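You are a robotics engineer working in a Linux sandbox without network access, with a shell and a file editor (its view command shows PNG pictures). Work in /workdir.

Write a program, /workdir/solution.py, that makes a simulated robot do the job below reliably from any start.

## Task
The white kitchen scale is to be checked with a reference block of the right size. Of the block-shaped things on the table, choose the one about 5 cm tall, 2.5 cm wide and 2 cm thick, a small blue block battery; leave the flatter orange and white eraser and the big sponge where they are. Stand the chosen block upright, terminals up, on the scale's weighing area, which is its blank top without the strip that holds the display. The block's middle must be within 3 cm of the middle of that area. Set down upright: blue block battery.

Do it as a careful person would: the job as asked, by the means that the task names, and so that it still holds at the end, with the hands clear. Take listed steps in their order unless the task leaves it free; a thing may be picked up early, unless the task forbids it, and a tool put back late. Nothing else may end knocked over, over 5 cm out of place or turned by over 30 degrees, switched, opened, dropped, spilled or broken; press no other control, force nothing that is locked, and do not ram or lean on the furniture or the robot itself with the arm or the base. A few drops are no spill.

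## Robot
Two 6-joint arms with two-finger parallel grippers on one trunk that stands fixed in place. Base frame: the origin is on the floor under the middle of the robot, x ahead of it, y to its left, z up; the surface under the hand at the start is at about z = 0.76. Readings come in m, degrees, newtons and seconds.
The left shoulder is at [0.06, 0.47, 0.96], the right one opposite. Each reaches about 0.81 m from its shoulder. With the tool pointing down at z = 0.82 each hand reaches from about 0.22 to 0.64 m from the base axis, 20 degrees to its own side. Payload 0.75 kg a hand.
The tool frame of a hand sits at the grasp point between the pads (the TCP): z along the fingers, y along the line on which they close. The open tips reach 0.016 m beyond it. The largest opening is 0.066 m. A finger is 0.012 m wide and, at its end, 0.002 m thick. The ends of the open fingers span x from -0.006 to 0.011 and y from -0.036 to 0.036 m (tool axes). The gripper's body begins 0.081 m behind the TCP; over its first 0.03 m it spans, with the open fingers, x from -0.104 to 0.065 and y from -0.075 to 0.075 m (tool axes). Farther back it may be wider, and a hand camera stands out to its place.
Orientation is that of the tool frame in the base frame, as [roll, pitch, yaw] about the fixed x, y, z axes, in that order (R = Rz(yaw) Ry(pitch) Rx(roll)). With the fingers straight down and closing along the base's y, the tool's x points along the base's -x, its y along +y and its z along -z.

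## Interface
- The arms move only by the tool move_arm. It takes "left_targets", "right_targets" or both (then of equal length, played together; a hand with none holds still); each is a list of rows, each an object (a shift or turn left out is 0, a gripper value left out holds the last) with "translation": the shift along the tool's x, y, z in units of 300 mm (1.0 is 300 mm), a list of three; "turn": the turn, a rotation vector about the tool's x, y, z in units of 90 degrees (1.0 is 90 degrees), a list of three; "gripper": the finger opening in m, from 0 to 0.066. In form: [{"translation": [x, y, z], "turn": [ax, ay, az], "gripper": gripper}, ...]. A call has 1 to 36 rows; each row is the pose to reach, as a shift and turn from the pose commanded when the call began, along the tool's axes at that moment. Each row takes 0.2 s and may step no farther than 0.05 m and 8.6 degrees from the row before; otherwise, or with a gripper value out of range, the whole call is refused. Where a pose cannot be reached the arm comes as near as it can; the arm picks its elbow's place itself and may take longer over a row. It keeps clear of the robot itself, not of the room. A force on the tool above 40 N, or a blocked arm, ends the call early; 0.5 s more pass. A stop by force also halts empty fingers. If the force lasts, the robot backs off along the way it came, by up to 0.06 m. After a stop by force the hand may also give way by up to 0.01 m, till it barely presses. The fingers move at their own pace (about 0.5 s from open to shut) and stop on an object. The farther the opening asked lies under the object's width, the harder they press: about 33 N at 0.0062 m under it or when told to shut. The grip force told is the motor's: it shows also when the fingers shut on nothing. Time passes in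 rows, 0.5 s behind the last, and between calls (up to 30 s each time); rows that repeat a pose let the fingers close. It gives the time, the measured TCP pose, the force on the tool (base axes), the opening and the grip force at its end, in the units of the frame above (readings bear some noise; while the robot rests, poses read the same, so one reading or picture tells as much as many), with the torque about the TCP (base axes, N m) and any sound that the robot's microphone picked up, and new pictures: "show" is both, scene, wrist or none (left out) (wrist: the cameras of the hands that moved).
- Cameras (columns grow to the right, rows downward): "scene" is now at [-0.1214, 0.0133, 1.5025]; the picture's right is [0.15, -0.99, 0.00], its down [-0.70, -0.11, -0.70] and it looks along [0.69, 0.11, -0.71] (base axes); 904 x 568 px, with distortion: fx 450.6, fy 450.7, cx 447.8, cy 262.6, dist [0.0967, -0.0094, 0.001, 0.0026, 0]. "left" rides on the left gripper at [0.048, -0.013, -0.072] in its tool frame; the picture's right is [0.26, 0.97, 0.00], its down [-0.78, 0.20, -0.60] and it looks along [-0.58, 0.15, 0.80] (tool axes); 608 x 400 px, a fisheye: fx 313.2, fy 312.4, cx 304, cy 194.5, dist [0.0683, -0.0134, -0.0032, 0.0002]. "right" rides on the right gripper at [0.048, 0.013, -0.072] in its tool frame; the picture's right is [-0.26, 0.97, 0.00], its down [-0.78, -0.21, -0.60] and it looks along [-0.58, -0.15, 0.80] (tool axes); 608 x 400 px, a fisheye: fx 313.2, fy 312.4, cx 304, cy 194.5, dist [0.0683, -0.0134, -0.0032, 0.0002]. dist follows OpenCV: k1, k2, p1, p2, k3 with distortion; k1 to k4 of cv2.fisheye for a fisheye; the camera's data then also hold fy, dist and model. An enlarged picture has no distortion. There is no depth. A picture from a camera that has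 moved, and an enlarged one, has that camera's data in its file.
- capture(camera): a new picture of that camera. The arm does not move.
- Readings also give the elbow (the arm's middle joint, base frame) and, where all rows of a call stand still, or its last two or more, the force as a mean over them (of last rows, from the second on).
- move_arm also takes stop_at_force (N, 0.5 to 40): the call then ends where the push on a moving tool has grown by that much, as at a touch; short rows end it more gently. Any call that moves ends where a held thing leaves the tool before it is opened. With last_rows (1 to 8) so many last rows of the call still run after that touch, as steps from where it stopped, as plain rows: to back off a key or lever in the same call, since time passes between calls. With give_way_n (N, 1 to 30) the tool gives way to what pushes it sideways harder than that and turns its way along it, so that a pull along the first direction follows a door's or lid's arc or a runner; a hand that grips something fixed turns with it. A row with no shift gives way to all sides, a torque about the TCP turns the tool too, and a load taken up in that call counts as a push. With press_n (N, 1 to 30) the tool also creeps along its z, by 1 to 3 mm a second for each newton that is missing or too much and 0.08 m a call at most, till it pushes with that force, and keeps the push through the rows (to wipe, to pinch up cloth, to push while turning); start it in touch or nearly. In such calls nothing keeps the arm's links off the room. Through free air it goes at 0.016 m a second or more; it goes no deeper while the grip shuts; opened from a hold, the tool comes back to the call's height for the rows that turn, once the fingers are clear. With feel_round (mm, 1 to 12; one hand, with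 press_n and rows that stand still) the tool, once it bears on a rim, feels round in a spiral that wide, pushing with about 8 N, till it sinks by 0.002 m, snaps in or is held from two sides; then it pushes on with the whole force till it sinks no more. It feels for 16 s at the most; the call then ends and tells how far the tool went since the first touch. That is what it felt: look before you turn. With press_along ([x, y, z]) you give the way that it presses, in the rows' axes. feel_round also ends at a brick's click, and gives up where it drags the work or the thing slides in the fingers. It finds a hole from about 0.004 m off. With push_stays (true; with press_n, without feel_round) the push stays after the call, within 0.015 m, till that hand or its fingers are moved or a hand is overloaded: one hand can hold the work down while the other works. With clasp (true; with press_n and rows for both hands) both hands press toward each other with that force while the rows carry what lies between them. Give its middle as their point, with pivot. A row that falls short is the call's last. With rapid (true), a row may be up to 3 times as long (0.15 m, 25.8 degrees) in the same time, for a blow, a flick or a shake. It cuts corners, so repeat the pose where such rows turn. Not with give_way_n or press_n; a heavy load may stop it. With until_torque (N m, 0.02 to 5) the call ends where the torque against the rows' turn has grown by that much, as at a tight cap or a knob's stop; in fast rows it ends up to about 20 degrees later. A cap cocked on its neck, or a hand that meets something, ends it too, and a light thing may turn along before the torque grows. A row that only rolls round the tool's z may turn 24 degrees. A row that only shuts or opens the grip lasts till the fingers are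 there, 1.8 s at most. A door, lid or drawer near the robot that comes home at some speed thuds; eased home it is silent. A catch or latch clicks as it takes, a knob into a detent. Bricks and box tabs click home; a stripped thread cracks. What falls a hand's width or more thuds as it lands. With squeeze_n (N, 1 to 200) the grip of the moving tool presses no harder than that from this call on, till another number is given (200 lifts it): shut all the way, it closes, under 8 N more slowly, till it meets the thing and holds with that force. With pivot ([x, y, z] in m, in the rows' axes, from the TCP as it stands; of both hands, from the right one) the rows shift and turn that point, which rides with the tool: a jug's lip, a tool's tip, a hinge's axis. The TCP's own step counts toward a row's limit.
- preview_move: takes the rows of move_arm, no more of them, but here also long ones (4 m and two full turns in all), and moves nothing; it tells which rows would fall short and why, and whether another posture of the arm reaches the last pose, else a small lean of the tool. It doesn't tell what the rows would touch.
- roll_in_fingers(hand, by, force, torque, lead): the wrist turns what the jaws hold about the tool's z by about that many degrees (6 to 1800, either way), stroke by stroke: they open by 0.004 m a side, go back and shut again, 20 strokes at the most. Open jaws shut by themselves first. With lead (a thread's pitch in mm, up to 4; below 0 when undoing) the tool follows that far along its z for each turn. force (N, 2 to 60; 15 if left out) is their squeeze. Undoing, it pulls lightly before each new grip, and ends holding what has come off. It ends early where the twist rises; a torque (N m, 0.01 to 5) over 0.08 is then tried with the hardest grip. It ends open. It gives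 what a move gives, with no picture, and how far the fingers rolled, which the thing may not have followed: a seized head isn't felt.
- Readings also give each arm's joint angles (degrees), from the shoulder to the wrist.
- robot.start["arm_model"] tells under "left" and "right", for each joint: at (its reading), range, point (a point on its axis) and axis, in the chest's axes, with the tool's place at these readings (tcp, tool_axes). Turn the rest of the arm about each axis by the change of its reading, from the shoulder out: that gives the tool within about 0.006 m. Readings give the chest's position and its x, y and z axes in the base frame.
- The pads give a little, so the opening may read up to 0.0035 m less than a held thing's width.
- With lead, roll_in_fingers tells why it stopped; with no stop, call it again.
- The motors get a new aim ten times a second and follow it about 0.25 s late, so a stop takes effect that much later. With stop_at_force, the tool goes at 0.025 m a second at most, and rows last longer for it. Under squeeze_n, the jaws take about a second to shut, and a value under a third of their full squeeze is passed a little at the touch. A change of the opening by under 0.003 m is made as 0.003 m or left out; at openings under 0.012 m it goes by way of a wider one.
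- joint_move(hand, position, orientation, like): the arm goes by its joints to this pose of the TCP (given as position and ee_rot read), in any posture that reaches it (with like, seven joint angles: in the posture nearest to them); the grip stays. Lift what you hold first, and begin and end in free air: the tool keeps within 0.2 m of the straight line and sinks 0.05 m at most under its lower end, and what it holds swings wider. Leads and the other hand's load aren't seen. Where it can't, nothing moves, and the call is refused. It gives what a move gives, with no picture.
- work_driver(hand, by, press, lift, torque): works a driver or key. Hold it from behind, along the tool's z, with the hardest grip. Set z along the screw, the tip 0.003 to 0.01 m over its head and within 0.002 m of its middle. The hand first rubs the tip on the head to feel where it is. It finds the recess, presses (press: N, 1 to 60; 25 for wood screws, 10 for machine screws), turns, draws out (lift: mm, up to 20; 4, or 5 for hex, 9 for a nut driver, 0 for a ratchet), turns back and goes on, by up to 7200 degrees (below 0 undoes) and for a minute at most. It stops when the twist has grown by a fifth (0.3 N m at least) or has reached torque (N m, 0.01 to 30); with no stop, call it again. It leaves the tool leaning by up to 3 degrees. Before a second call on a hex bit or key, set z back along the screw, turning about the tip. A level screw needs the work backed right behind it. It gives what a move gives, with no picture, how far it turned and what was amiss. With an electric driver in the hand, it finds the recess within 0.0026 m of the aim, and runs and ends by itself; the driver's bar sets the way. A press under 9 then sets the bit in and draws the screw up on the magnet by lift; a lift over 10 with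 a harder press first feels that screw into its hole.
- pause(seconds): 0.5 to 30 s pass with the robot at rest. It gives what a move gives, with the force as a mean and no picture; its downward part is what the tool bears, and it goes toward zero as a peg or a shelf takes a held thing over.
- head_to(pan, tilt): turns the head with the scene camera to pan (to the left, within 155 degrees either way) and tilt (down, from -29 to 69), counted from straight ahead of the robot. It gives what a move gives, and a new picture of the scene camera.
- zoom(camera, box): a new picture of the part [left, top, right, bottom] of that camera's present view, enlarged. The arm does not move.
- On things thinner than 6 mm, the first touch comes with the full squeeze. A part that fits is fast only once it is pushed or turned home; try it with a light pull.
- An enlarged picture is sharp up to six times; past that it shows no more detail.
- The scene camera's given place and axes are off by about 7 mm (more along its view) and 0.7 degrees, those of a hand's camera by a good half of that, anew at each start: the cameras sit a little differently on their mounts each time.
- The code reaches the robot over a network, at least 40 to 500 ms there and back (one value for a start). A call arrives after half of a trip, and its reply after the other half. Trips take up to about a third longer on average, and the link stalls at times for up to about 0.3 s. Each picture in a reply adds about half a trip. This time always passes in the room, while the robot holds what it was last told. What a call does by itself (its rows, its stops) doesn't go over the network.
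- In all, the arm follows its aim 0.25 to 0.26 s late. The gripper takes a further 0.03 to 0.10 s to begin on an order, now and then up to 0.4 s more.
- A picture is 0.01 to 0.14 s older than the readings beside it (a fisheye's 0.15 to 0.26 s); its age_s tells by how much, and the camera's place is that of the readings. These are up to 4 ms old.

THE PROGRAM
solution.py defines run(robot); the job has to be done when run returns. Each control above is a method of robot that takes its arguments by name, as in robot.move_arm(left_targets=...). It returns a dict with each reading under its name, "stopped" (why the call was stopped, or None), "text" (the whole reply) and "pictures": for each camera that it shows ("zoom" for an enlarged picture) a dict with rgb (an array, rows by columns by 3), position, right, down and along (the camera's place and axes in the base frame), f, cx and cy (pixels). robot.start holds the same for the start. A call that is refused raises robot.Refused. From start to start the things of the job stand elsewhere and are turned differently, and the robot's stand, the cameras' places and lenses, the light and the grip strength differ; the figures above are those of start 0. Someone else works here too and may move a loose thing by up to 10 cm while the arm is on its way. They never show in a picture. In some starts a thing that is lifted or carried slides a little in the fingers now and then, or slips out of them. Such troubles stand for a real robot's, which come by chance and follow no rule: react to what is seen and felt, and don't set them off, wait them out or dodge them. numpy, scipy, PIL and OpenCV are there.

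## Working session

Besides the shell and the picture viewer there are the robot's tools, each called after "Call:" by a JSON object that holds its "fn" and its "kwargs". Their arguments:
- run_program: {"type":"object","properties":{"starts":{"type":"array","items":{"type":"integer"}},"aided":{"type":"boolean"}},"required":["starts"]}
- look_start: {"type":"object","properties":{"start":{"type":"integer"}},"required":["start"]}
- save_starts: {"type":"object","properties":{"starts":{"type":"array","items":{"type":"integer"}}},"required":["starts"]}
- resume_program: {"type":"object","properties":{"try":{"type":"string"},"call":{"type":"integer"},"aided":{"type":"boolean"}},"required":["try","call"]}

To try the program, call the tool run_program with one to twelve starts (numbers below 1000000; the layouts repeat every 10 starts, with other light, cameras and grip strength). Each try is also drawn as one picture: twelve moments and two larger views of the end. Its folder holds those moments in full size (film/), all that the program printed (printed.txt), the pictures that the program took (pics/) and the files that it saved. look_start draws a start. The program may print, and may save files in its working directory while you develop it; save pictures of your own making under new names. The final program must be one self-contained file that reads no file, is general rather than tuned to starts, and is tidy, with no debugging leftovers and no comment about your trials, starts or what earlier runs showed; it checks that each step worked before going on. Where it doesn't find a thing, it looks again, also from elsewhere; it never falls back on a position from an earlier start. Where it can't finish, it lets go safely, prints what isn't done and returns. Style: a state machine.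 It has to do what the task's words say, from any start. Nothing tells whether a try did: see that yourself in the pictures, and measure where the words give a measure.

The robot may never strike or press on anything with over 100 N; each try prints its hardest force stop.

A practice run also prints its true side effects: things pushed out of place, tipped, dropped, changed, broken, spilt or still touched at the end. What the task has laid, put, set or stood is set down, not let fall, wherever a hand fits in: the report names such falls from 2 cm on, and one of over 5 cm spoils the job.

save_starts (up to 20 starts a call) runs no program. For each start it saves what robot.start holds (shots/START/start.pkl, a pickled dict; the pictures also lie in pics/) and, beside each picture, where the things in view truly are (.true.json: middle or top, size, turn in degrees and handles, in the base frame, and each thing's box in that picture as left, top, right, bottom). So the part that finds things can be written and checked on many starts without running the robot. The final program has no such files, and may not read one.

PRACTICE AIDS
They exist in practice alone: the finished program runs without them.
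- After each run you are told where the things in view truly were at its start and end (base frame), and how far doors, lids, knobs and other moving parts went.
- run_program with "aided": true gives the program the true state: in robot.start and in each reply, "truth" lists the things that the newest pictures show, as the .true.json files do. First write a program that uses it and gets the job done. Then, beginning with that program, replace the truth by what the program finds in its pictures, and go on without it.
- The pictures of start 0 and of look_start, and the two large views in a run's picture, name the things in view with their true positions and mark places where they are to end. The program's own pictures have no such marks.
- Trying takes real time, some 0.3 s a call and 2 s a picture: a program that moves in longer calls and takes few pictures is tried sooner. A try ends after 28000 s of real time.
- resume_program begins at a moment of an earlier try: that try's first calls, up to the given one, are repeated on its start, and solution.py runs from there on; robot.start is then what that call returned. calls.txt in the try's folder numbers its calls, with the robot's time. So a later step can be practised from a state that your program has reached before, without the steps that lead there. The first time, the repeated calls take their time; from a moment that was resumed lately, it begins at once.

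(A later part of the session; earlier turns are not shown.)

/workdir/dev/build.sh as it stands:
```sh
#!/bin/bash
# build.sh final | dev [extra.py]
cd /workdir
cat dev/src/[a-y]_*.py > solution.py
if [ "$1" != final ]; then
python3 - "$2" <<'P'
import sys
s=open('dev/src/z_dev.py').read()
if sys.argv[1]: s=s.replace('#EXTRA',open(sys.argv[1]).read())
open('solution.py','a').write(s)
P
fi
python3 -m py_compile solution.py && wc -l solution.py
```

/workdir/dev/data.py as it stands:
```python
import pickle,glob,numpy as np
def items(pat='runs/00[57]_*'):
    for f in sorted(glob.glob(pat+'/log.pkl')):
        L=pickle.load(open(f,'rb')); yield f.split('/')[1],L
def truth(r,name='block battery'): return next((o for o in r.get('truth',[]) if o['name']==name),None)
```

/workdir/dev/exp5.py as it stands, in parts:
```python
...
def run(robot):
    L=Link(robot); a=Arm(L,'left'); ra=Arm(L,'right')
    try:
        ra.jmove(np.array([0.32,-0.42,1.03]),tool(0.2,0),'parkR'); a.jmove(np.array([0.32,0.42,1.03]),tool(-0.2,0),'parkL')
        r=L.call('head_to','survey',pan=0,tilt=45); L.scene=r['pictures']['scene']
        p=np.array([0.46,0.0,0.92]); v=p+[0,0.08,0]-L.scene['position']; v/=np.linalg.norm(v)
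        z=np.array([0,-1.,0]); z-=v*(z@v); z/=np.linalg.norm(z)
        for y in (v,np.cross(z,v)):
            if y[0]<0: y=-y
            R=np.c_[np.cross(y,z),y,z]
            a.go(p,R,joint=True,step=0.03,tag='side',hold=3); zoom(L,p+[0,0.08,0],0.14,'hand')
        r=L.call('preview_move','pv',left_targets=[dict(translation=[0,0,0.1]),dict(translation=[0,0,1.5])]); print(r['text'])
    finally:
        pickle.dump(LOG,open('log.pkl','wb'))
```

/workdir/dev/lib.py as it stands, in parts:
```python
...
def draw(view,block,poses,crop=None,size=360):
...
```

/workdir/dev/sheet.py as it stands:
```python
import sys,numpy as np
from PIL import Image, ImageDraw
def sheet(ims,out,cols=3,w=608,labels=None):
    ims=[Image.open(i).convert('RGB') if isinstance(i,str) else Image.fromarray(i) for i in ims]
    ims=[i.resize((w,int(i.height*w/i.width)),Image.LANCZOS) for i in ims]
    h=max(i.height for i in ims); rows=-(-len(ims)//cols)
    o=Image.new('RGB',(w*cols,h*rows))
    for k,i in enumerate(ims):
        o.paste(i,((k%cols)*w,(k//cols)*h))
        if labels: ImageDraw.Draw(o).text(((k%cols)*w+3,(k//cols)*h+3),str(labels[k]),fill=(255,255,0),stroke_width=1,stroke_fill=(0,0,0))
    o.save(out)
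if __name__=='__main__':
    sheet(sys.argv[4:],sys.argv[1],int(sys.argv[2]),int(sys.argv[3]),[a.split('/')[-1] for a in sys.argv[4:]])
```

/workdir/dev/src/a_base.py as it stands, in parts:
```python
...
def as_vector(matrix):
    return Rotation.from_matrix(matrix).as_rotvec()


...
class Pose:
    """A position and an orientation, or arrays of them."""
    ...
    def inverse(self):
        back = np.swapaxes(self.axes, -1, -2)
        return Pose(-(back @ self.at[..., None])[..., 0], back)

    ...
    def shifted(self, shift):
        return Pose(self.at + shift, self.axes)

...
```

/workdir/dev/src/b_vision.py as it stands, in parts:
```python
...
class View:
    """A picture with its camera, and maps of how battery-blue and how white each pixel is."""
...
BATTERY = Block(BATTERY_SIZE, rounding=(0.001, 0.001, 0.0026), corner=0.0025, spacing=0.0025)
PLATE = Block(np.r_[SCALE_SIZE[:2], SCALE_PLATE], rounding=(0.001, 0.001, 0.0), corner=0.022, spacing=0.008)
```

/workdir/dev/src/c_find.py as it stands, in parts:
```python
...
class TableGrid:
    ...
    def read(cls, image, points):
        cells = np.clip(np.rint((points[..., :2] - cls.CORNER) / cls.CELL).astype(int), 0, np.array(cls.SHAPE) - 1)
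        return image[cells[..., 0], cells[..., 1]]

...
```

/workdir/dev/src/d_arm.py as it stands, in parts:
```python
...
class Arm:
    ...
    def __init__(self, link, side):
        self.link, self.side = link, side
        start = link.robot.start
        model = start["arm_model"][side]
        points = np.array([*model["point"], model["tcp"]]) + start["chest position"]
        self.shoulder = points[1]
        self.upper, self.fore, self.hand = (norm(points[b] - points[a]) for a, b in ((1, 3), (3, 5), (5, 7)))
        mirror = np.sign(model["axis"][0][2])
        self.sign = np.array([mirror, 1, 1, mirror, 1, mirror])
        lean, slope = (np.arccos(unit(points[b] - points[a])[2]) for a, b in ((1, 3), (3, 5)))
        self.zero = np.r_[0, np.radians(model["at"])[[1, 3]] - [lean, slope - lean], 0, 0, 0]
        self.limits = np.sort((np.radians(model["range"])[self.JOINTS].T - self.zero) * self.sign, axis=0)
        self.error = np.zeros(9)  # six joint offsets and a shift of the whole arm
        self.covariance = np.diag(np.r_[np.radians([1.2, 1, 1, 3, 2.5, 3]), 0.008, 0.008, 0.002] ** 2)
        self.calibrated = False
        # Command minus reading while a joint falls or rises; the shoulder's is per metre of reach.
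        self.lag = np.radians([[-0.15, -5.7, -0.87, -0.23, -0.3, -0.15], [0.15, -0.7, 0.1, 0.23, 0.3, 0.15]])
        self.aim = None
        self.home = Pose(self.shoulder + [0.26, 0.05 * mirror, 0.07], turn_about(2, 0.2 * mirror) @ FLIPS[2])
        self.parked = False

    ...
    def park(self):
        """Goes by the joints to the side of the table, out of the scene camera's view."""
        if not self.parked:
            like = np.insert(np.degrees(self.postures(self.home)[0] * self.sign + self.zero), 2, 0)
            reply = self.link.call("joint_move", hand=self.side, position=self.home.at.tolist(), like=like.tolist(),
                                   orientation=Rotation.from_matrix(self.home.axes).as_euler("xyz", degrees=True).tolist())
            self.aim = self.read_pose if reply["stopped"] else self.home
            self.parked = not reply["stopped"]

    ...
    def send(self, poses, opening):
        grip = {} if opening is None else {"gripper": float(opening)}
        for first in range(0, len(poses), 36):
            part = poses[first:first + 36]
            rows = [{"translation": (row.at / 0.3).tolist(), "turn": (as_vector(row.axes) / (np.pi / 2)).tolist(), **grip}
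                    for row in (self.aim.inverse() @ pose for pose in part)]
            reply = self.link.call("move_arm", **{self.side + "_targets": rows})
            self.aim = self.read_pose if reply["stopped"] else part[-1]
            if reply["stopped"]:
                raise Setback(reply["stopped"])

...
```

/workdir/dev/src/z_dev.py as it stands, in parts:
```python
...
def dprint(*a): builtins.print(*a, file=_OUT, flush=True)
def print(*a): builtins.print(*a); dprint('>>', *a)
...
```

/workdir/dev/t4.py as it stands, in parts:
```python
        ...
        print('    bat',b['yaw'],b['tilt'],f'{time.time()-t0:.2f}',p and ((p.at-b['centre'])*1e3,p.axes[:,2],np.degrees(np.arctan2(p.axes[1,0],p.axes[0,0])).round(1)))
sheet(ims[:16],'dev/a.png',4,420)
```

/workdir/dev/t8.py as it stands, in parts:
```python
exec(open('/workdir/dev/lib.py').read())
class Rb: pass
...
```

View /workdir/runs/009_start5/film.png

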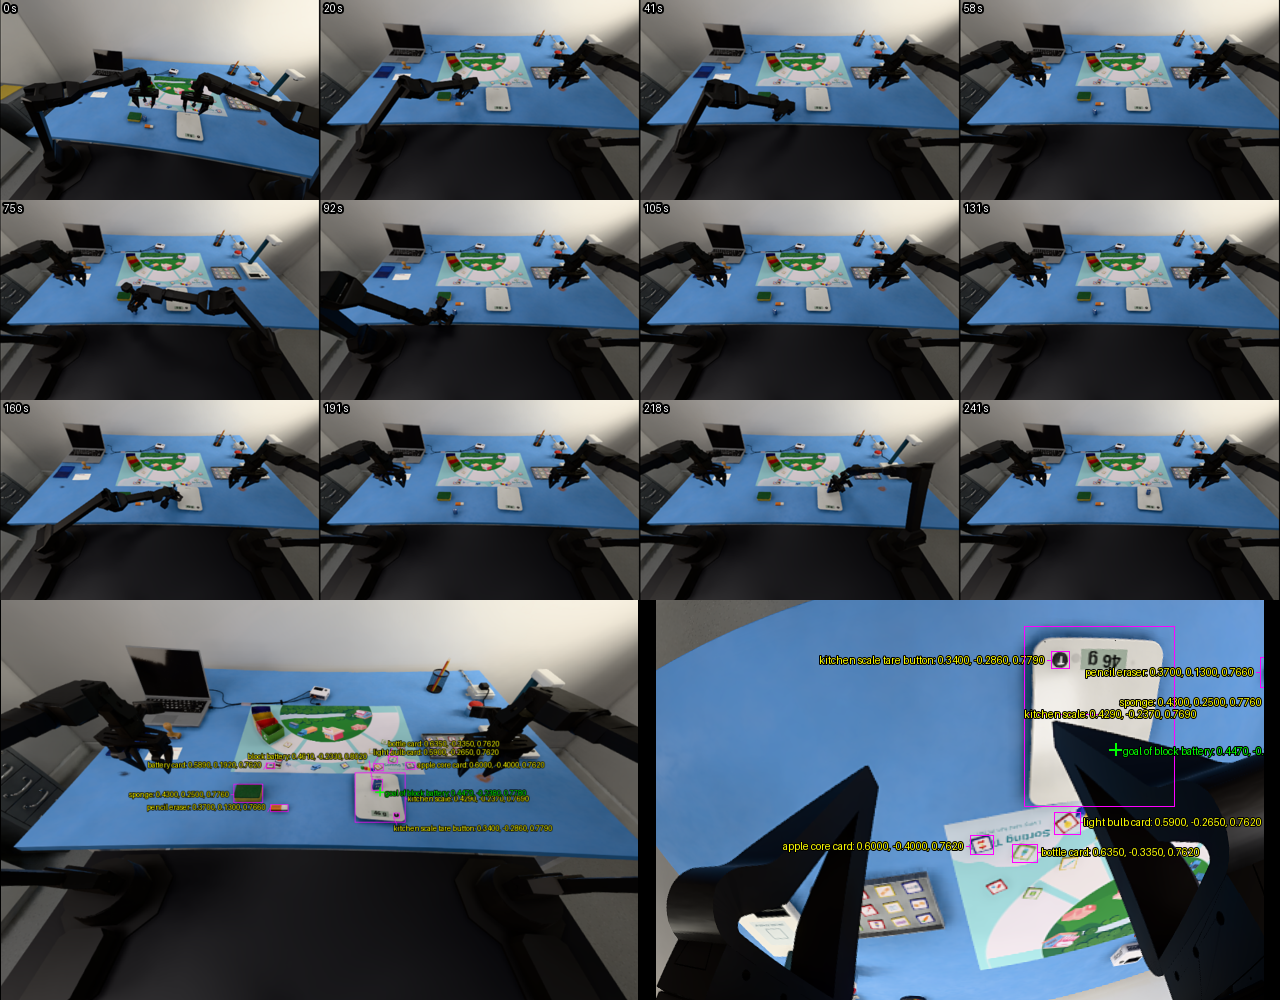

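```bash
cd /workdir; cat > dev/t9.py <<'E'
exec(open('/workdir/dev/lib.py').read())
L=pickle.load(open('runs/009_start5/log.pkl','rb'))
for k,(m,t,kw,r) in enumerate(L):
    if m in('move_arm','joint_move') and 70<r['time_s']<165:
        txt=r['text'].split('time_s')[0].strip()
        print(k,m,t,r['time_s'],len(kw.get('left_targets',kw.get('right_targets',[]))),r['stopped'],'|',txt[:400].replace('\n',' '))
print(L[60][3]['text'])
print(L[0][3]['arm_model']['left'])
E
python3 dev/t9.py; python3 dev/t8.py
```

```text
43 move_arm approach 71.8 4 None | 
45 move_arm grip 73.5 2 None | 
46 move_arm withdraw 75.5 7 None | 
47 move_arm survey 80.5 21 None | 
48 joint_move survey 81.4 0 None | 
52 move_arm approach 92.0 26 None | 
54 move_arm approach 93.7 3 None | 
56 move_arm approach 95.1 2 None | 
58 move_arm approach 96.7 2 None | 
60 move_arm withdraw 99.3 7 None | 
61 move_arm survey 101.6 27 None | 
62 joint_move survey 104.3 0 None | 
66 move_arm approach 115.5 31 None | 
68 move_arm approach 117.3 4 None | 
70 move_arm approach 118.9 3 None | 
72 move_arm approach 120.9 3 None | 
74 move_arm withdraw 123.6 7 None | 
75 move_arm survey 125.8 27 None | 
76 joint_move survey 130.1 0 None | 
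80 move_arm approach 141.4 29 None | 
82 move_arm approach 143.3 2 None | 
84 move_arm approach 145.2 3 None | 
86 move_arm approach 146.8 2 None | 
88 move_arm grip 148.8 2 None | 
89 move_arm grip 150.4 5 None | 
91 move_arm grip 152.1 2 None | 
93 move_arm grip 154.0 2 None | 
95 move_arm carry 160.3 25 None | 
time_s: 99.3
left_position: [0.2211, 0.179, 0.8854]
left_ee_rot: [179.3, 46.2, 147.6]
left_force: [4.8, -12.9, -6.5]
left_wrist_torque: [-0.07, 0.27, -0.27]
left_finger_gap: 0.0655
left_finger_force: 0.0
left_joint angles: [80.0, -3.9, 0.0, 147.0, 93.7, -32.8, -57.0]
left_elbow: [0.0671, 0.432, 1.2629]
right_position: [0.3196, -0.4204, 1.0252]
right_ee_rot: [-179.8, -0.8, -168.2]
right_force: [0.3, 0.3, -1.8]
right_wrist_torque: [-0.04, -0.11, 0.05]
right_finger_gap: 0.0659
right_finger_force: 0.2
right_joint angles: [10.9, -16.9, 0.0, 114.5, -0.2, 83.3, -0.9]
right_elbow: [0.0301, -0.4761, 1.2641]
left joints allow a turn about the tool's z of: [120.0, -230.0]
chest position: [0.0001, -0.0, 0.96]
chest axes: [[1.0, 0.0, 0.0], [0.0, 1.0, 0.0], [0.0, 0.0, 1.0]]
head pan, tilt: [0.0, 49.9]
{'at': [51.49, 14.73, 0.0, 77.27, -0.01, 88.78, 51.4], 'range': [[-175.0, 175.0], [-104.0, 70.0], [0.0, 0.0], [2.0, 178.0], [-175.0, 175.0], [-105.0, 126.0], [-175.0, 175.0]], 'point': [[0.06, 0.47, -0.048], [0.06, 0.47, 0.0], [0.06, 0.47, 0.0], [0.1434, 0.3652, 0.275], [0.2678, 0.2088, 0.268], [0.33, 0.1306, 0.2645], [0.3292, 0.1318, 0.1598]], 'axis': [[0.0, 0.0, -1.0], [0.7825, 0.6226, 0.0], [0.0, 0.0, 0.0], [0.7825, 0.6226, 0.0], [-0.6223, 0.782, 0.035], [0.7825, 0.6226, 0.0002], [0.0083, -0.0109, 0.9999]], 'slides': [False, False, False, False, False, False, False], 'tcp': [0.3285, 0.1328, 0.0648], 'tool_axes': [[-1.0, 0.0007, 0.0075], [0.0008, 0.9999, 0.0109], [-0.0075, 0.0109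, -0.9999]]}
start11 dir 132 up 1 0.5s left tilt 22 mount-low q [-48.  59.  60.  17.  77.  41.] z 0.786 w 17 op 53 -> [0.44, -0.06, 0.8] up 1 tilt 23 mount-low q [-59.  77.  18.  18.  71. 127.] z 0.804 top 0.820 n 20
start12 dir 71 up 1 0.2s left tilt 45 cam-low q [-27.  55.  76. -68.  35. 102.] z 0.796 w 26 op 62 -> [0.45, -0.15, 0.8] up 1 tilt 45 cam-low q [-57.  77.  24.  -4.  34.   5.] z 0.814 top 0.830 n 22
start13 dir 176 up 1 1.0s right tilt 23 cam-low q [65. 76. 27. -8. 56. 19.] z 0.786 w 17 op 53 -> [0.43, -0.05, 0.8] up 1  tilt 23 cam-low q [50. 48. 73. -7. 36. 15.] z 0.804 top 0.820 n 13
start15 dir -148 up 1 0.3s left tilt 38 cam-low q [ -54.   60.   61.   32.   82. -133.] z 0.797 w 17 op 53 -> [0.44, -0.15, 0.8] up 1 tilt 38 cam-low q [-58.  77.  21.  -2.  45.   3.] z 0.815 top 0.834 n 30
start16 dir 48 up 1 0.3s right tilt 30 cam-low q [56. 77. 27. -6. 47. 11.] z 0.786 w 26 op 62 -> [0.44, -0.15, 0.8] up 1  tilt 30 cam-low q [ 51.  45.  83. -39.  49.  97.] z 0.804 top 0.820 n 21
start18 dir -166 up 1 0.5s left tilt 15 cam-low q [-33.  46.  85.   4.  35. -12.] z 0.786 w 17 op 53 -> [0.43, -0.04, 0.8] up 1 tilt 15 cam-low q [-55.  71.  28.   4.  67. -16.] z 0.804 top 0.820 n 16
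start4 dir 151 up 1 0.4s right tilt 22 cam-low q [ 61.  76.  26.   8.  57. -21.] z 0.786 w 26 op 62 -> [0.48, -0.04, 0.8] up 1  tilt 23 cam-low q [ 43.  56.  58.   9.  44. -22.] z 0.804 top 0.820 n 14
start6 dir 54 up 1 0.2s right tilt 30 cam-low q [56. 78. 25. -5. 48. 11.] z 0.786 w 26 op 62 -> [0.44, -0.15, 0.8] up 1  tilt 30 cam-low q [ 52.  45.  82. -39.  49.  97.] z 0.804 top 0.820 n 21
start8 dir -107 up 1 0.4s left tilt 15 cam-low q [-31.  47.  82.   3.  36.  -8.] z 0.786 w 17 op 53 -> [0.45, -0.04, 0.8] up 1 tilt 15 cam-low q [-53.  72.  27.   1.  67.  -3.] z 0.804 top 0.820 n 16
start9 dir 66 up 1 0.5s left tilt 53 mount-low q [-17.  52.  88. -82.  46. -53.] z 0.799 w 17 op 45 -> [0.44, -0.17, 0.8] up 1 tilt 52 mount-low q [ -53.   76.   29.  -41.   33. -127.] z 0.817 top 0.833 n 21
```

```bash
cd /workdir; cat > dev/t9.py <<'E'
exec(open('/workdir/dev/lib.py').read())
L=pickle.load(open('runs/009_start5/log.pkl','rb'))
print(L[61][3].keys())
for k in (43,52,54,56,61,62,66,68,75,80,95):
    print(k,[l for l in L[k][3]['text'].split('\n') if not l.startswith(('right_','chest','head','left_wrist','left_elbow','left_finger'))])
E
python3 dev/t9.py; sed -n 55,66p runs/009_start5/calls.txt | cut -c1-300; cat runs/009_start5/printed.txt
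```

```text
dict_keys(['stopped', 'text', 'time_s', 'left_position', 'left_ee_rot', 'left_force', 'left_wrist_torque', 'left_finger_gap', 'left_finger_force', 'left_joint angles', 'left_elbow', 'left hand out of reach, approached as far as the arm can', 'right_position', 'right_ee_rot', 'right_force', 'right_wrist_torque', 'right_finger_gap', 'right_finger_force', 'right_joint angles', 'right_elbow', "left joints allow a turn about the tool's z of", 'chest position', 'chest axes', 'head pan, tilt', 'truth', 'pictures'])
43 ['time_s: 71.8', 'left_position: [0.3182, 0.4207, 1.0274]', 'left_ee_rot: [180.0, -0.7, 168.4]', 'left_force: [-3.7, 1.5, -0.2]', 'left_joint angles: [10.8, -17.3, 0.0, 114.3, 0.0, 83.7, -0.8]', "right joints allow a turn about the tool's z of: [160.0, -180.0]"]
52 ['time_s: 92.0', 'left_position: [0.2455, 0.1662, 0.8369]', 'left_ee_rot: [178.9, 45.2, 146.7]', 'left_force: [3.4, -1.9, 6.9]', 'left_joint angles: [74.2, 9.1, 0.0, 144.7, 71.8, -30.3, -37.5]', "left joints allow a turn about the tool's z of: [10.0, -60.0]"]
54 ['time_s: 93.7', 'left_position: [0.2521, 0.1642, 0.8257]', 'left_ee_rot: [178.0, 45.3, 145.2]', 'left_force: [-2.3, 9.4, 6.5]', 'left_joint angles: [72.7, 12.1, 0.0, 144.3, 65.5, -30.6, -33.0]', "left hand out of reach, approached as far as the arm can: row 2 (row 2: the arm would meet the robot's body; short by 0.008 m and 1.0 degrees)", "left joints allow a turn about the tool's z of: [0.0, -50.0]"]
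56 ['time_s: 95.1', 'left_position: [0.2522, 0.1635, 0.8257]', 'left_ee_rot: [178.0, 45.5, 145.1]', 'left_force: [-1.2, 6.7, 7.7]', 'left_joint angles: [72.7, 12.2, 0.0, 144.2, 65.2, -30.7, -32.7]', "left hand out of reach, approached as far as the arm can: row 1 (row 1: the arm would meet the robot's body; short by 0.009 m and 2.0 degrees)", "left joints allow a turn about the tool's z of: [0.0, -50.0]"]
61 ['time_s: 101.6', 'left_position: [0.2546, 0.12, 0.9273]', 'left_ee_rot: [-155.5, 42.0, 155.7]', 'left_force: [-0.9, -0.5, -1.5]', 'left_joint angles: [62.3, -5.3, 0.0, 137.6, 98.2, -2.8, -71.0]', "left hand out of reach, approached as far as the arm can: row 8 (row 8: the arm can't take that pose from this posture; short by 0.005 m and 2.0 degrees)", "left joints allow a turn about the tool's z of: [110.0, -270.0]"]
62 ['time_s: 104.3', 'left_position: [0.3185, 0.4193, 1.019]', 'left_ee_rot: [-179.7, -2.0, 168.1]', 'left_force: [0.0, -0.7, -10.4]', 'left_joint angles: [10.9, -16.1, 0.0, 115.0, 0.3, 83.1, -1.1]']
66 ['time_s: 115.5', 'left_position: [0.2452, 0.1659, 0.8425]', 'left_ee_rot: [-176.9, -44.3, -37.9]', 'left_force: [3.2, -2.1, 5.4]', 'left_joint angles: [73.2, 7.2, 0.0, 144.8, 72.7, -27.9, 136.9]', "left hand out of reach, approached as far as the arm can: row 29 (row 29: the arm would meet the robot's body; short by 0.004 m and 2.0 degrees)", "left joints allow a turn about the tool's z of: [20.0, -40.0]"]
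68 ['time_s: 117.3', 'left_position: [0.2576, 0.1551, 0.8409]', 'left_ee_rot: [-176.8, -44.3, -38.7]', 'left_force: [-4.7, 9.9, 5.4]', 'left_joint angles: [70.9, 9.2, 0.0, 142.2, 70.4, -26.5, 136.5]', "left hand out of reach, approached as far as the arm can: row 3 (row 3: the arm would meet the robot's body; short by 0.007 m and 1.0 degrees)", "left joints allow a turn about the tool's z of: [310.0, -40.0]"]
75 ['time_s: 125.8', 'left_position: [0.2378, 0.1147, 0.9462]', 'left_ee_rot: [-153.1, -39.5, -101.2]', 'left_force: [-19.9, 4.0, -7.0]', 'left_joint angles: [63.9, -8.6, 0.0, 136.0, 171.1, -6.1, -19.1]', 'left hand out of reach, approached as far as the arm can: row 7 (row 7: joint 4 at its end (1 is at the shoulder); short by 0.005 m and 4.0 degrees)', "left joints allow a turn about the tool's z of: [160.0, -190.0]"]
80 ['time_s: 141.4', 'left_position: [0.2776, 0.1069, 0.8367]', 'left_ee_rot: [177.5, -50.3, 61.8]', 'left_force: [-4.3, 15.3, 5.3]', 'left_joint angles: [74.5, 46.6, 0.0, 75.5, -34.5, 96.2, -36.5]', "left joints allow a turn about the tool's z of: [0.0, -210.0]"]
95 ['time_s: 160.3', 'left_position: [0.4313, -0.1414, 0.8087]', 'left_ee_rot: [-174.0, -44.0, -45.1]', 'left_force: [-14.3, 31.9, 6.0]', 'left_joint angles: [63.9, 65.9, 0.0, 38.8, -31.2, 38.5, -140.6]', "left joints allow a turn about the tool's z of: [30.0, -310.0]"]
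55 93.9 s capture
56 95.1 s move_arm
57 95.2 s capture
58 96.7 s move_arm
59 96.8 s capture
60 99.3 s move_arm
61 101.6 s move_arm
62 104.3 s joint_move
63 105.4 s head_to
64 105.7 s zoom
65 107.5 s zoom
66 115.5 s move_arm
Setback in grip: the way is out of the arm's reach
Setback in approach: the hand does not come into line with the battery
Setback in approach: the hand does not come into line with the battery
Done: the battery stands on the scale, 13 mm from the middle of the weighing area.
```

```bash
cd /workdir; cat > dev/showfits.py <<'E'
exec(open('/workdir/dev/lib.py').read())
run=sys.argv[1]; tags=sys.argv[2].split(',') if len(sys.argv)>2 else None
L=pickle.load(open(f'runs/{run}/log.pkl','rb')); F=pickle.load(open(f'runs/{run}/fits.pkl','rb'))
ims=[]
for n,(tag,kind,k,cat,cax,pat,pax,fat,fax,seen,m) in enumerate(F):
    if tags and tag not in tags and str(n) not in tags: continue
    pic=list(L[k][3]['pictures'].values())[0]
    if pic.get('model')!='fisheye': continue
    v=View(pic); v.camera=Pose(cat,cax)
    im=draw(v,BATTERY if kind=='bat' else PLATE,[Pose(pat,pax),Pose(fat,fax)],crop=1.8 if kind=='bat' else None)
    im=cv2.resize(im,(320,320),interpolation=cv2.INTER_AREA)
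    cv2.putText(im,f'{n} {tag} {seen:.2f} {m:.2f}',(4,16),0,.5,(0,255,0),1); ims.append(im)
while len(ims)%4: ims.append(ims[0]*0)
out=np.vstack([np.hstack(ims[i:i+4]) for i in range(0,len(ims),4)])
cv2.imwrite('dev/a.png',out[...,::-1]); print(out.shape)
E
python3 dev/showfits.py 009_start5 grip,carry; tail -3 runs/009_start0/out.txt
```

```text
(960, 1280, 3)
[judge] t=47.0 cpu=0.0 left q=[-11, -5, 103, 0, 83, 0] gap=0.0661 bat=[431, -48, 801] x-40 z[0.0, -0.0, 1.0] T[0.432, -0.054, 0.802] y-38.0 t0
left lag [[-0.1, -4.39, -0.71, -0.13, -0.55, -0.3], [0.13, -0.83, -0.16, 0.12, 0.12, 0.13]]
right lag [[-0.15, -5.7, -0.87, -0.23, -0.3, -0.15], [0.15, -0.7, 0.1, 0.23, 0.3, 0.15]]
```

View /workdir/dev/a.png

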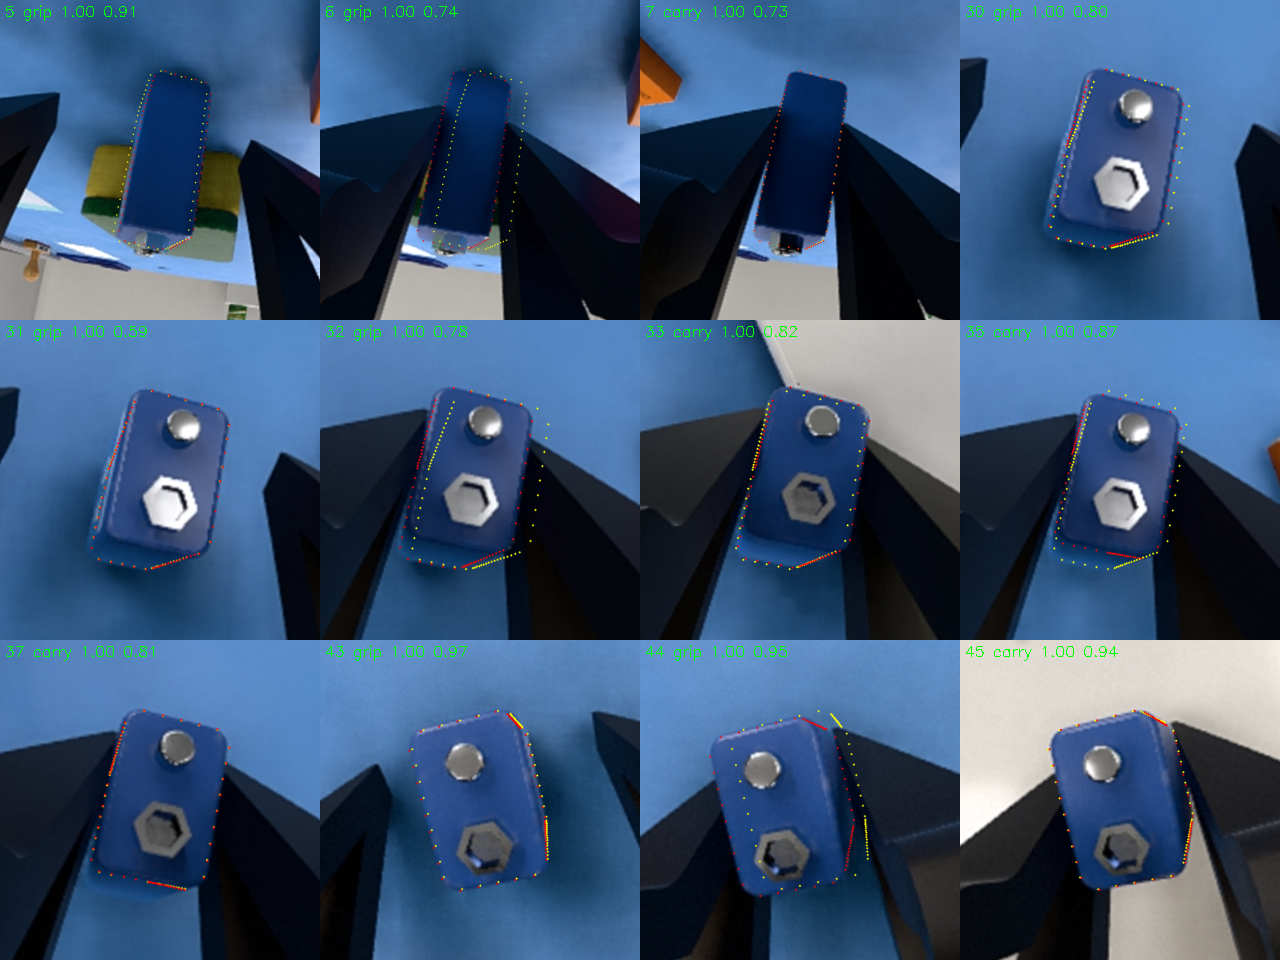

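```bash
cd /workdir; cat > dev/x_short.py <<'E'
def prepare(job):
    a=job.arms[0]; rb=job.link.robot
    for arm in job.arms: arm.park()
    def rows(poses): return [{"translation": (r.at/0.3).tolist(), "turn": (as_vector(r.axes)/(np.pi/2)).tolist()} for r in (a.aim.inverse() @ p for p in poses)]
    def show(t,r): dprint(t,{k:v for k,v in r.items() if k not in('text','pictures','truth') and not k.startswith(('right','chest','head','left_f','left_w','left_e'))})
    far=[a.aim.shifted(np.array([0.04*k,0,0])) for k in range(1,14)]
    t=time.time(); r=rb.preview_move(left_targets=rows(far)); dprint('PREVIEW far',time.time()-t,r)
    r=rb.preview_move(left_targets=rows(far[:3])); dprint('PREVIEW near',r)
    dprint('aim',a.aim.at*1e3)
    r=rb.move_arm(left_targets=rows(far)); show('far',r)
    Z=[{"translation":[0,0,0],"turn":[0,0,0]}]
    r=rb.move_arm(left_targets=Z); show('zero',r)
    back=[{"translation":(a.aim.axes.T@np.array([-0.04*k,0,0])/0.3).tolist()} for k in range(1,6)]
    r=rb.move_arm(left_targets=back); show('back 200',r)
    p=np.array(r['left_position']); 
    r=rb.joint_move(hand='left',position=(p+[0,0,0.02]).tolist(),orientation=r['left_ee_rot']); show('jm',r)
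    job.run=lambda: None
E
dev/build.sh dev dev/x_short.py
```

```text
1236 solution.py
```

Call:
{"fn": "run_program", "kwargs": {"starts": [0], "aided": true}}

```text
start 0: the program ran to its end; ended at 10 s after 8 calls; force stops 0; side effects: none; picture: runs/010_start0/film.png
truly, at the start (base frame, m): block battery middle [0.379, 0.098, 0.784], turned -36.0 degrees; kitchen scale pan top [0.438, -0.05, 0.778], turned -90.0 degrees; kitchen scale tare button middle [0.334, -0.105, 0.779], slid to -0.0 (shut 0.0, open 0.002); pencil eraser middle [0.37, 0.23, 0.766], turned -90.0 degrees; kitchen scale middle [0.42, -0.05, 0.769], turned -90.0 degrees; sponge middle [0.43, 0.35, 0.776]; teddy card middle [0.588, 0.261, 0.762], turned -92.0 degrees; battery card middle [0.589, 0.292, 0.762], turned -91.0 degrees; tomato card middle [0.622, 0.258, 0.762], turned -105.0 degrees; light bulb card middle [0.59, -0.165, 0.762], turned -57.0 degrees; banana peel card middle [0.595, -0.025, 0.762], turned -59.0 degrees; cracked cup card middle [0.625, -0.095, 0.762], turned -89.0 degrees; bottle card middle [0.635, -0.235, 0.762], turned -119.0 degrees; apple core card middle [0.6, -0.3, 0.762], turned -82.0 degrees; cigarette end card middle [0.725, 0.23, 0.762], turned -121.0 degrees; toothbrush card middle [0.685, -0.155, 0.762], turned -99.0 degrees
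truly, at the end (base frame, m): block battery middle [0.379, 0.098, 0.784], turned -36.0 degrees; kitchen scale pan top [0.438, -0.05, 0.778], turned -90.0 degrees; sponge middle [0.43, 0.35, 0.776]; pencil eraser middle [0.37, 0.23, 0.766], turned -90.0 degrees; battery card middle [0.589, 0.292, 0.762], turned -91.0 degrees; teddy card middle [0.588, 0.261, 0.762], turned -92.0 degrees; tomato card middle [0.622, 0.258, 0.762], turned -105.0 degrees; kitchen scale tare button middle [0.334, -0.105, 0.779], slid to -0.0 (shut 0.0, open 0.002); apple core card middle [0.6, -0.3, 0.762], turned -82.0 degrees; fish bone card middle [0.671, -0.427, 0.763], turned -83.0 degrees; plaster card middle [0.671, -0.476, 0.763], turned -89.0 degrees; bottle card middle [0.635, -0.235, 0.762], turned -119.0 degrees; paint tin card middle [0.671, -0.525, 0.763], turned -83.0 degrees
truly, parts that move: kitchen scale tare button slides from 0 (shut) to 2 (open) mm: -0 at the start, -0 to -0 on the way, -0 at the end
```

```bash
cd /workdir; cat runs/010_start0/out.txt; python3 - <<'E'
exec(open('/workdir/dev/lib.py').read())
import inspect
L=pickle.load(open('runs/009_start5/log.pkl','rb'))
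for k in (52,54,56,58,60):
    print(k,np.array([r['translation'] for r in L[k][2]['left_targets']][-2:])*300, L[k][3]['left_position'])
E
```

```text
PREVIEW far 0.24646568298339844 {'stopped': None, 'text': 'left hand would fall short: row 8, 9, 10, 11, 12, 13 (row 8: the arm is stretched; short by 0.039 m and 0.0 degrees; no clear posture reaches the last pose from here)', 'left hand would fall short': 'row 8, 9, 10, 11, 12, 13 (row 8: the arm is stretched; short by 0.039 m and 0.0 degrees; no clear posture reaches the last pose from here)', 'truth': [{'name': 'block battery', 'centre': [0.379, 0.098, 0.784], 'size': [0.026, 0.018, 0.048], 'yaw': -36.0, 'tilt': 0, 'foot_top_z': [0.76, 0.808]}, {'name': 'kitchen scale pan', 'top': [0.438, -0.05, 0.778], 'size': [0.146, 0.14], 'yaw': -90.0}, {'name': 'sponge', 'centre': [0.43, 0.35, 0.776], 'corners': [[0.46, 0.305, 0.763], [0.46, 0.395, 0.763], [0.4, 0.395, 0.763], [0.4, 0.305, 0.789]], 'top_z': 0.792}, {'name': 'pencil eraser', 'centre': [0.37, 0.23, 0.766], 'size': [0.062, 0.022, 0.012], 'yaw': -90.0, 'tilt': 0, 'foot_top_z': [0.76, 0.772]}, {'name': 'battery card', 'centre': [0.589, 0.292, 0.762], 'size': [0.03, 0.03, 0.003], 'yaw': -91.0, 'tilt': 0, 'foot_top_z': [0.76, 0.763]}, {'name': 'kitchen scale tare button', 'centre': [0.334, -0.105, 0.779], 'handles': [[0.334, -0.105, 0.781]], 'moves': 'slides', 'axis': [0.0, 0.0, -1.0], 'now': -0.0, 'shut_open': [0.0, 0.002]}, {'name': 'apple core card', 'centre': [0.6, -0.3, 0.762], 'size': [0.03, 0.03, 0.003], 'yaw': -82.0, 'tilt': 0, 'foot_top_z': [0.76, 0.763]}, {'name': 'teddy card', 'centre': [0.588, 0.261, 0.762], 'size': [0.03, 0.03, 0.003], 'yaw': -92.0, 'tilt': 0, 'foot_top_z': [0.76, 0.763]}, {'name': 'tomato card', 'centre': [0.622, 0.258, 0.762], 'size': [0.03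, 0.03, 0.003], 'yaw': -105.0, 'tilt': 0, 'foot_top_z': [0.76, 0.763]}, {'name': 'fish bone card', 'centre': [0.671, -0.427, 0.763], 'size': [0.03, 0.03, 0.003], 'yaw': -83.0, 'tilt': 0, 'foot_top_z': [0.762, 0.765]}, {'name': 'plaster card', 'centre': [0.671, -0.476, 0.763], 'size': [0.03, 0.03, 0.003], 'yaw': -89.0, 'tilt': 0, 'foot_top_z': [0.762, 0.765]}, {'name': 'bottle card', 'centre': [0.635, -0.235, 0.762], 'size': [0.03, 0.03, 0.003], 'yaw': -119.0, 'tilt': 0, 'foot_top_z': [0.76, 0.763]}, {'name': 'paint tin card', 'centre': [0.671, -0.525, 0.763], 'size': [0.03, 0.03, 0.003], 'yaw': -83.0, 'tilt': 0, 'foot_top_z': [0.762, 0.765]}], 'pictures': {}}
PREVIEW near {'stopped': None, 'text': 'every row is in reach', 'every row is in reach': '', 'truth': [{'name': 'block battery', 'centre': [0.379, 0.098, 0.784], 'size': [0.026, 0.018, 0.048], 'yaw': -36.0, 'tilt': 0, 'foot_top_z': [0.76, 0.808]}, {'name': 'kitchen scale pan', 'top': [0.438, -0.05, 0.778], 'size': [0.146, 0.14], 'yaw': -90.0}, {'name': 'sponge', 'centre': [0.43, 0.35, 0.776], 'corners': [[0.46, 0.305, 0.763], [0.46, 0.395, 0.763], [0.4, 0.395, 0.763], [0.4, 0.305, 0.789]], 'top_z': 0.792}, {'name': 'pencil eraser', 'centre': [0.37, 0.23, 0.766], 'size': [0.062, 0.022, 0.012], 'yaw': -90.0, 'tilt': 0, 'foot_top_z': [0.76, 0.772]}, {'name': 'battery card', 'centre': [0.589, 0.292, 0.762], 'size': [0.03, 0.03, 0.003], 'yaw': -91.0, 'tilt': 0, 'foot_top_z': [0.76, 0.763]}, {'name': 'kitchen scale tare button', 'centre': [0.334, -0.105, 0.779], 'handles': [[0.334, -0.105, 0.781]], 'moves': 'slides', 'axis': [0.0, 0.0, -1.0], 'now': -0.0, 'shut_open': [0.0, 0.002]}, {'name': 'apple core card', 'centre': [0.6, -0.3, 0.762], 'size': [0.03, 0.03, 0.003], 'yaw': -82.0, 'tilt': 0, 'foot_top_z': [0.76, 0.763]},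 {'name': 'teddy card', 'centre': [0.588, 0.261, 0.762], 'size': [0.03, 0.03, 0.003], 'yaw': -92.0, 'tilt': 0, 'foot_top_z': [0.76, 0.763]}, {'name': 'tomato card', 'centre': [0.622, 0.258, 0.762], 'size': [0.03, 0.03, 0.003], 'yaw': -105.0, 'tilt': 0, 'foot_top_z': [0.76, 0.763]}, {'name': 'fish bone card', 'centre': [0.671, -0.427, 0.763], 'size': [0.03, 0.03, 0.003], 'yaw': -83.0, 'tilt': 0, 'foot_top_z': [0.762, 0.765]}, {'name': 'plaster card', 'centre': [0.671, -0.476, 0.763], 'size': [0.03, 0.03, 0.003], 'yaw': -89.0, 'tilt': 0, 'foot_top_z': [0.762, 0.765]}, {'name': 'bottle card', 'centre': [0.635, -0.235, 0.762], 'size': [0.03, 0.03, 0.003], 'yaw': -119.0, 'tilt': 0, 'foot_top_z': [0.76, 0.763]}, {'name': 'paint tin card', 'centre': [0.671, -0.525, 0.763], 'size': [0.03, 0.03, 0.003], 'yaw': -83.0, 'tilt': 0, 'foot_top_z': [0.762, 0.765]}], 'pictures': {}}
aim [ 320.   420.1 1029.8]
far {'stopped': None, 'time_s': 6.1, 'left_position': [0.602, 0.4178, 1.0203], 'left_joint angles': [5.5, 51.8, 0.0, 14.4, 0.0, 114.6, -5.9], 'left hand out of reach, approached as far as the arm can': 'row 8 (row 8: the arm is stretched; short by 0.038 m and 0.0 degrees)', "left joints allow a turn about the tool's z of": [160.0, -180.0]}
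zero {'stopped': None, 'time_s': 7.0, 'left_position': [0.6016, 0.4182, 1.0186], 'left_mean force': [2.91, -1.08, 3.58], 'left_joint angles': [5.5, 51.8, 0.0, 14.7, 0.1, 114.6, -5.9], "left joints allow a turn about the tool's z of": [160.0, -180.0]}
back 200 {'stopped': None, 'time_s': 9.1, 'left_position': [0.4067, 0.4201, 1.0171], 'left_joint angles': [8.1, 0.0, 0.0, 98.2, 0.0, 83.6, -3.3], "left joints allow a turn about the tool's z of": [170.0, -170.0]}
jm {'stopped': None, 'time_s': 10.0, 'left_position': [0.4046, 0.4203, 1.0314], 'left_joint angles': [8.2, -0.2, 0.0, 95.8, 0.0, 86.9, -3.2]}
left lag [[-0.15, -5.7, -0.87, -0.23, -0.3, -0.15], [0.15, -0.7, 0.1, 0.23, 0.3, 0.15]]
right lag [[-0.15, -5.7, -0.87, -0.23, -0.3, -0.15], [0.15, -0.7, 0.1, 0.23, 0.3, 0.15]]
52 [[  22.7 -263.8  192.8]
 [  22.7 -263.8  192.8]] [0.2455, 0.1662, 0.8369]
54 [[ 1.4 -2.5 20.6]
 [ 1.4 -2.5 20.6]] [0.2521, 0.1642, 0.8257]
56 [[9.9 2.4 0.1]
 [9.9 2.4 0.1]] [0.2522, 0.1635, 0.8257]
58 [[ 0.1 -0.1  0.1]
 [ 0.1 -0.1  0.1]] [0.2527, 0.163, 0.8255]
60 [[-21.4  -1.6 -71.9]
 [-21.4  -1.6 -71.9]] [0.2211, 0.179, 0.8854]
```

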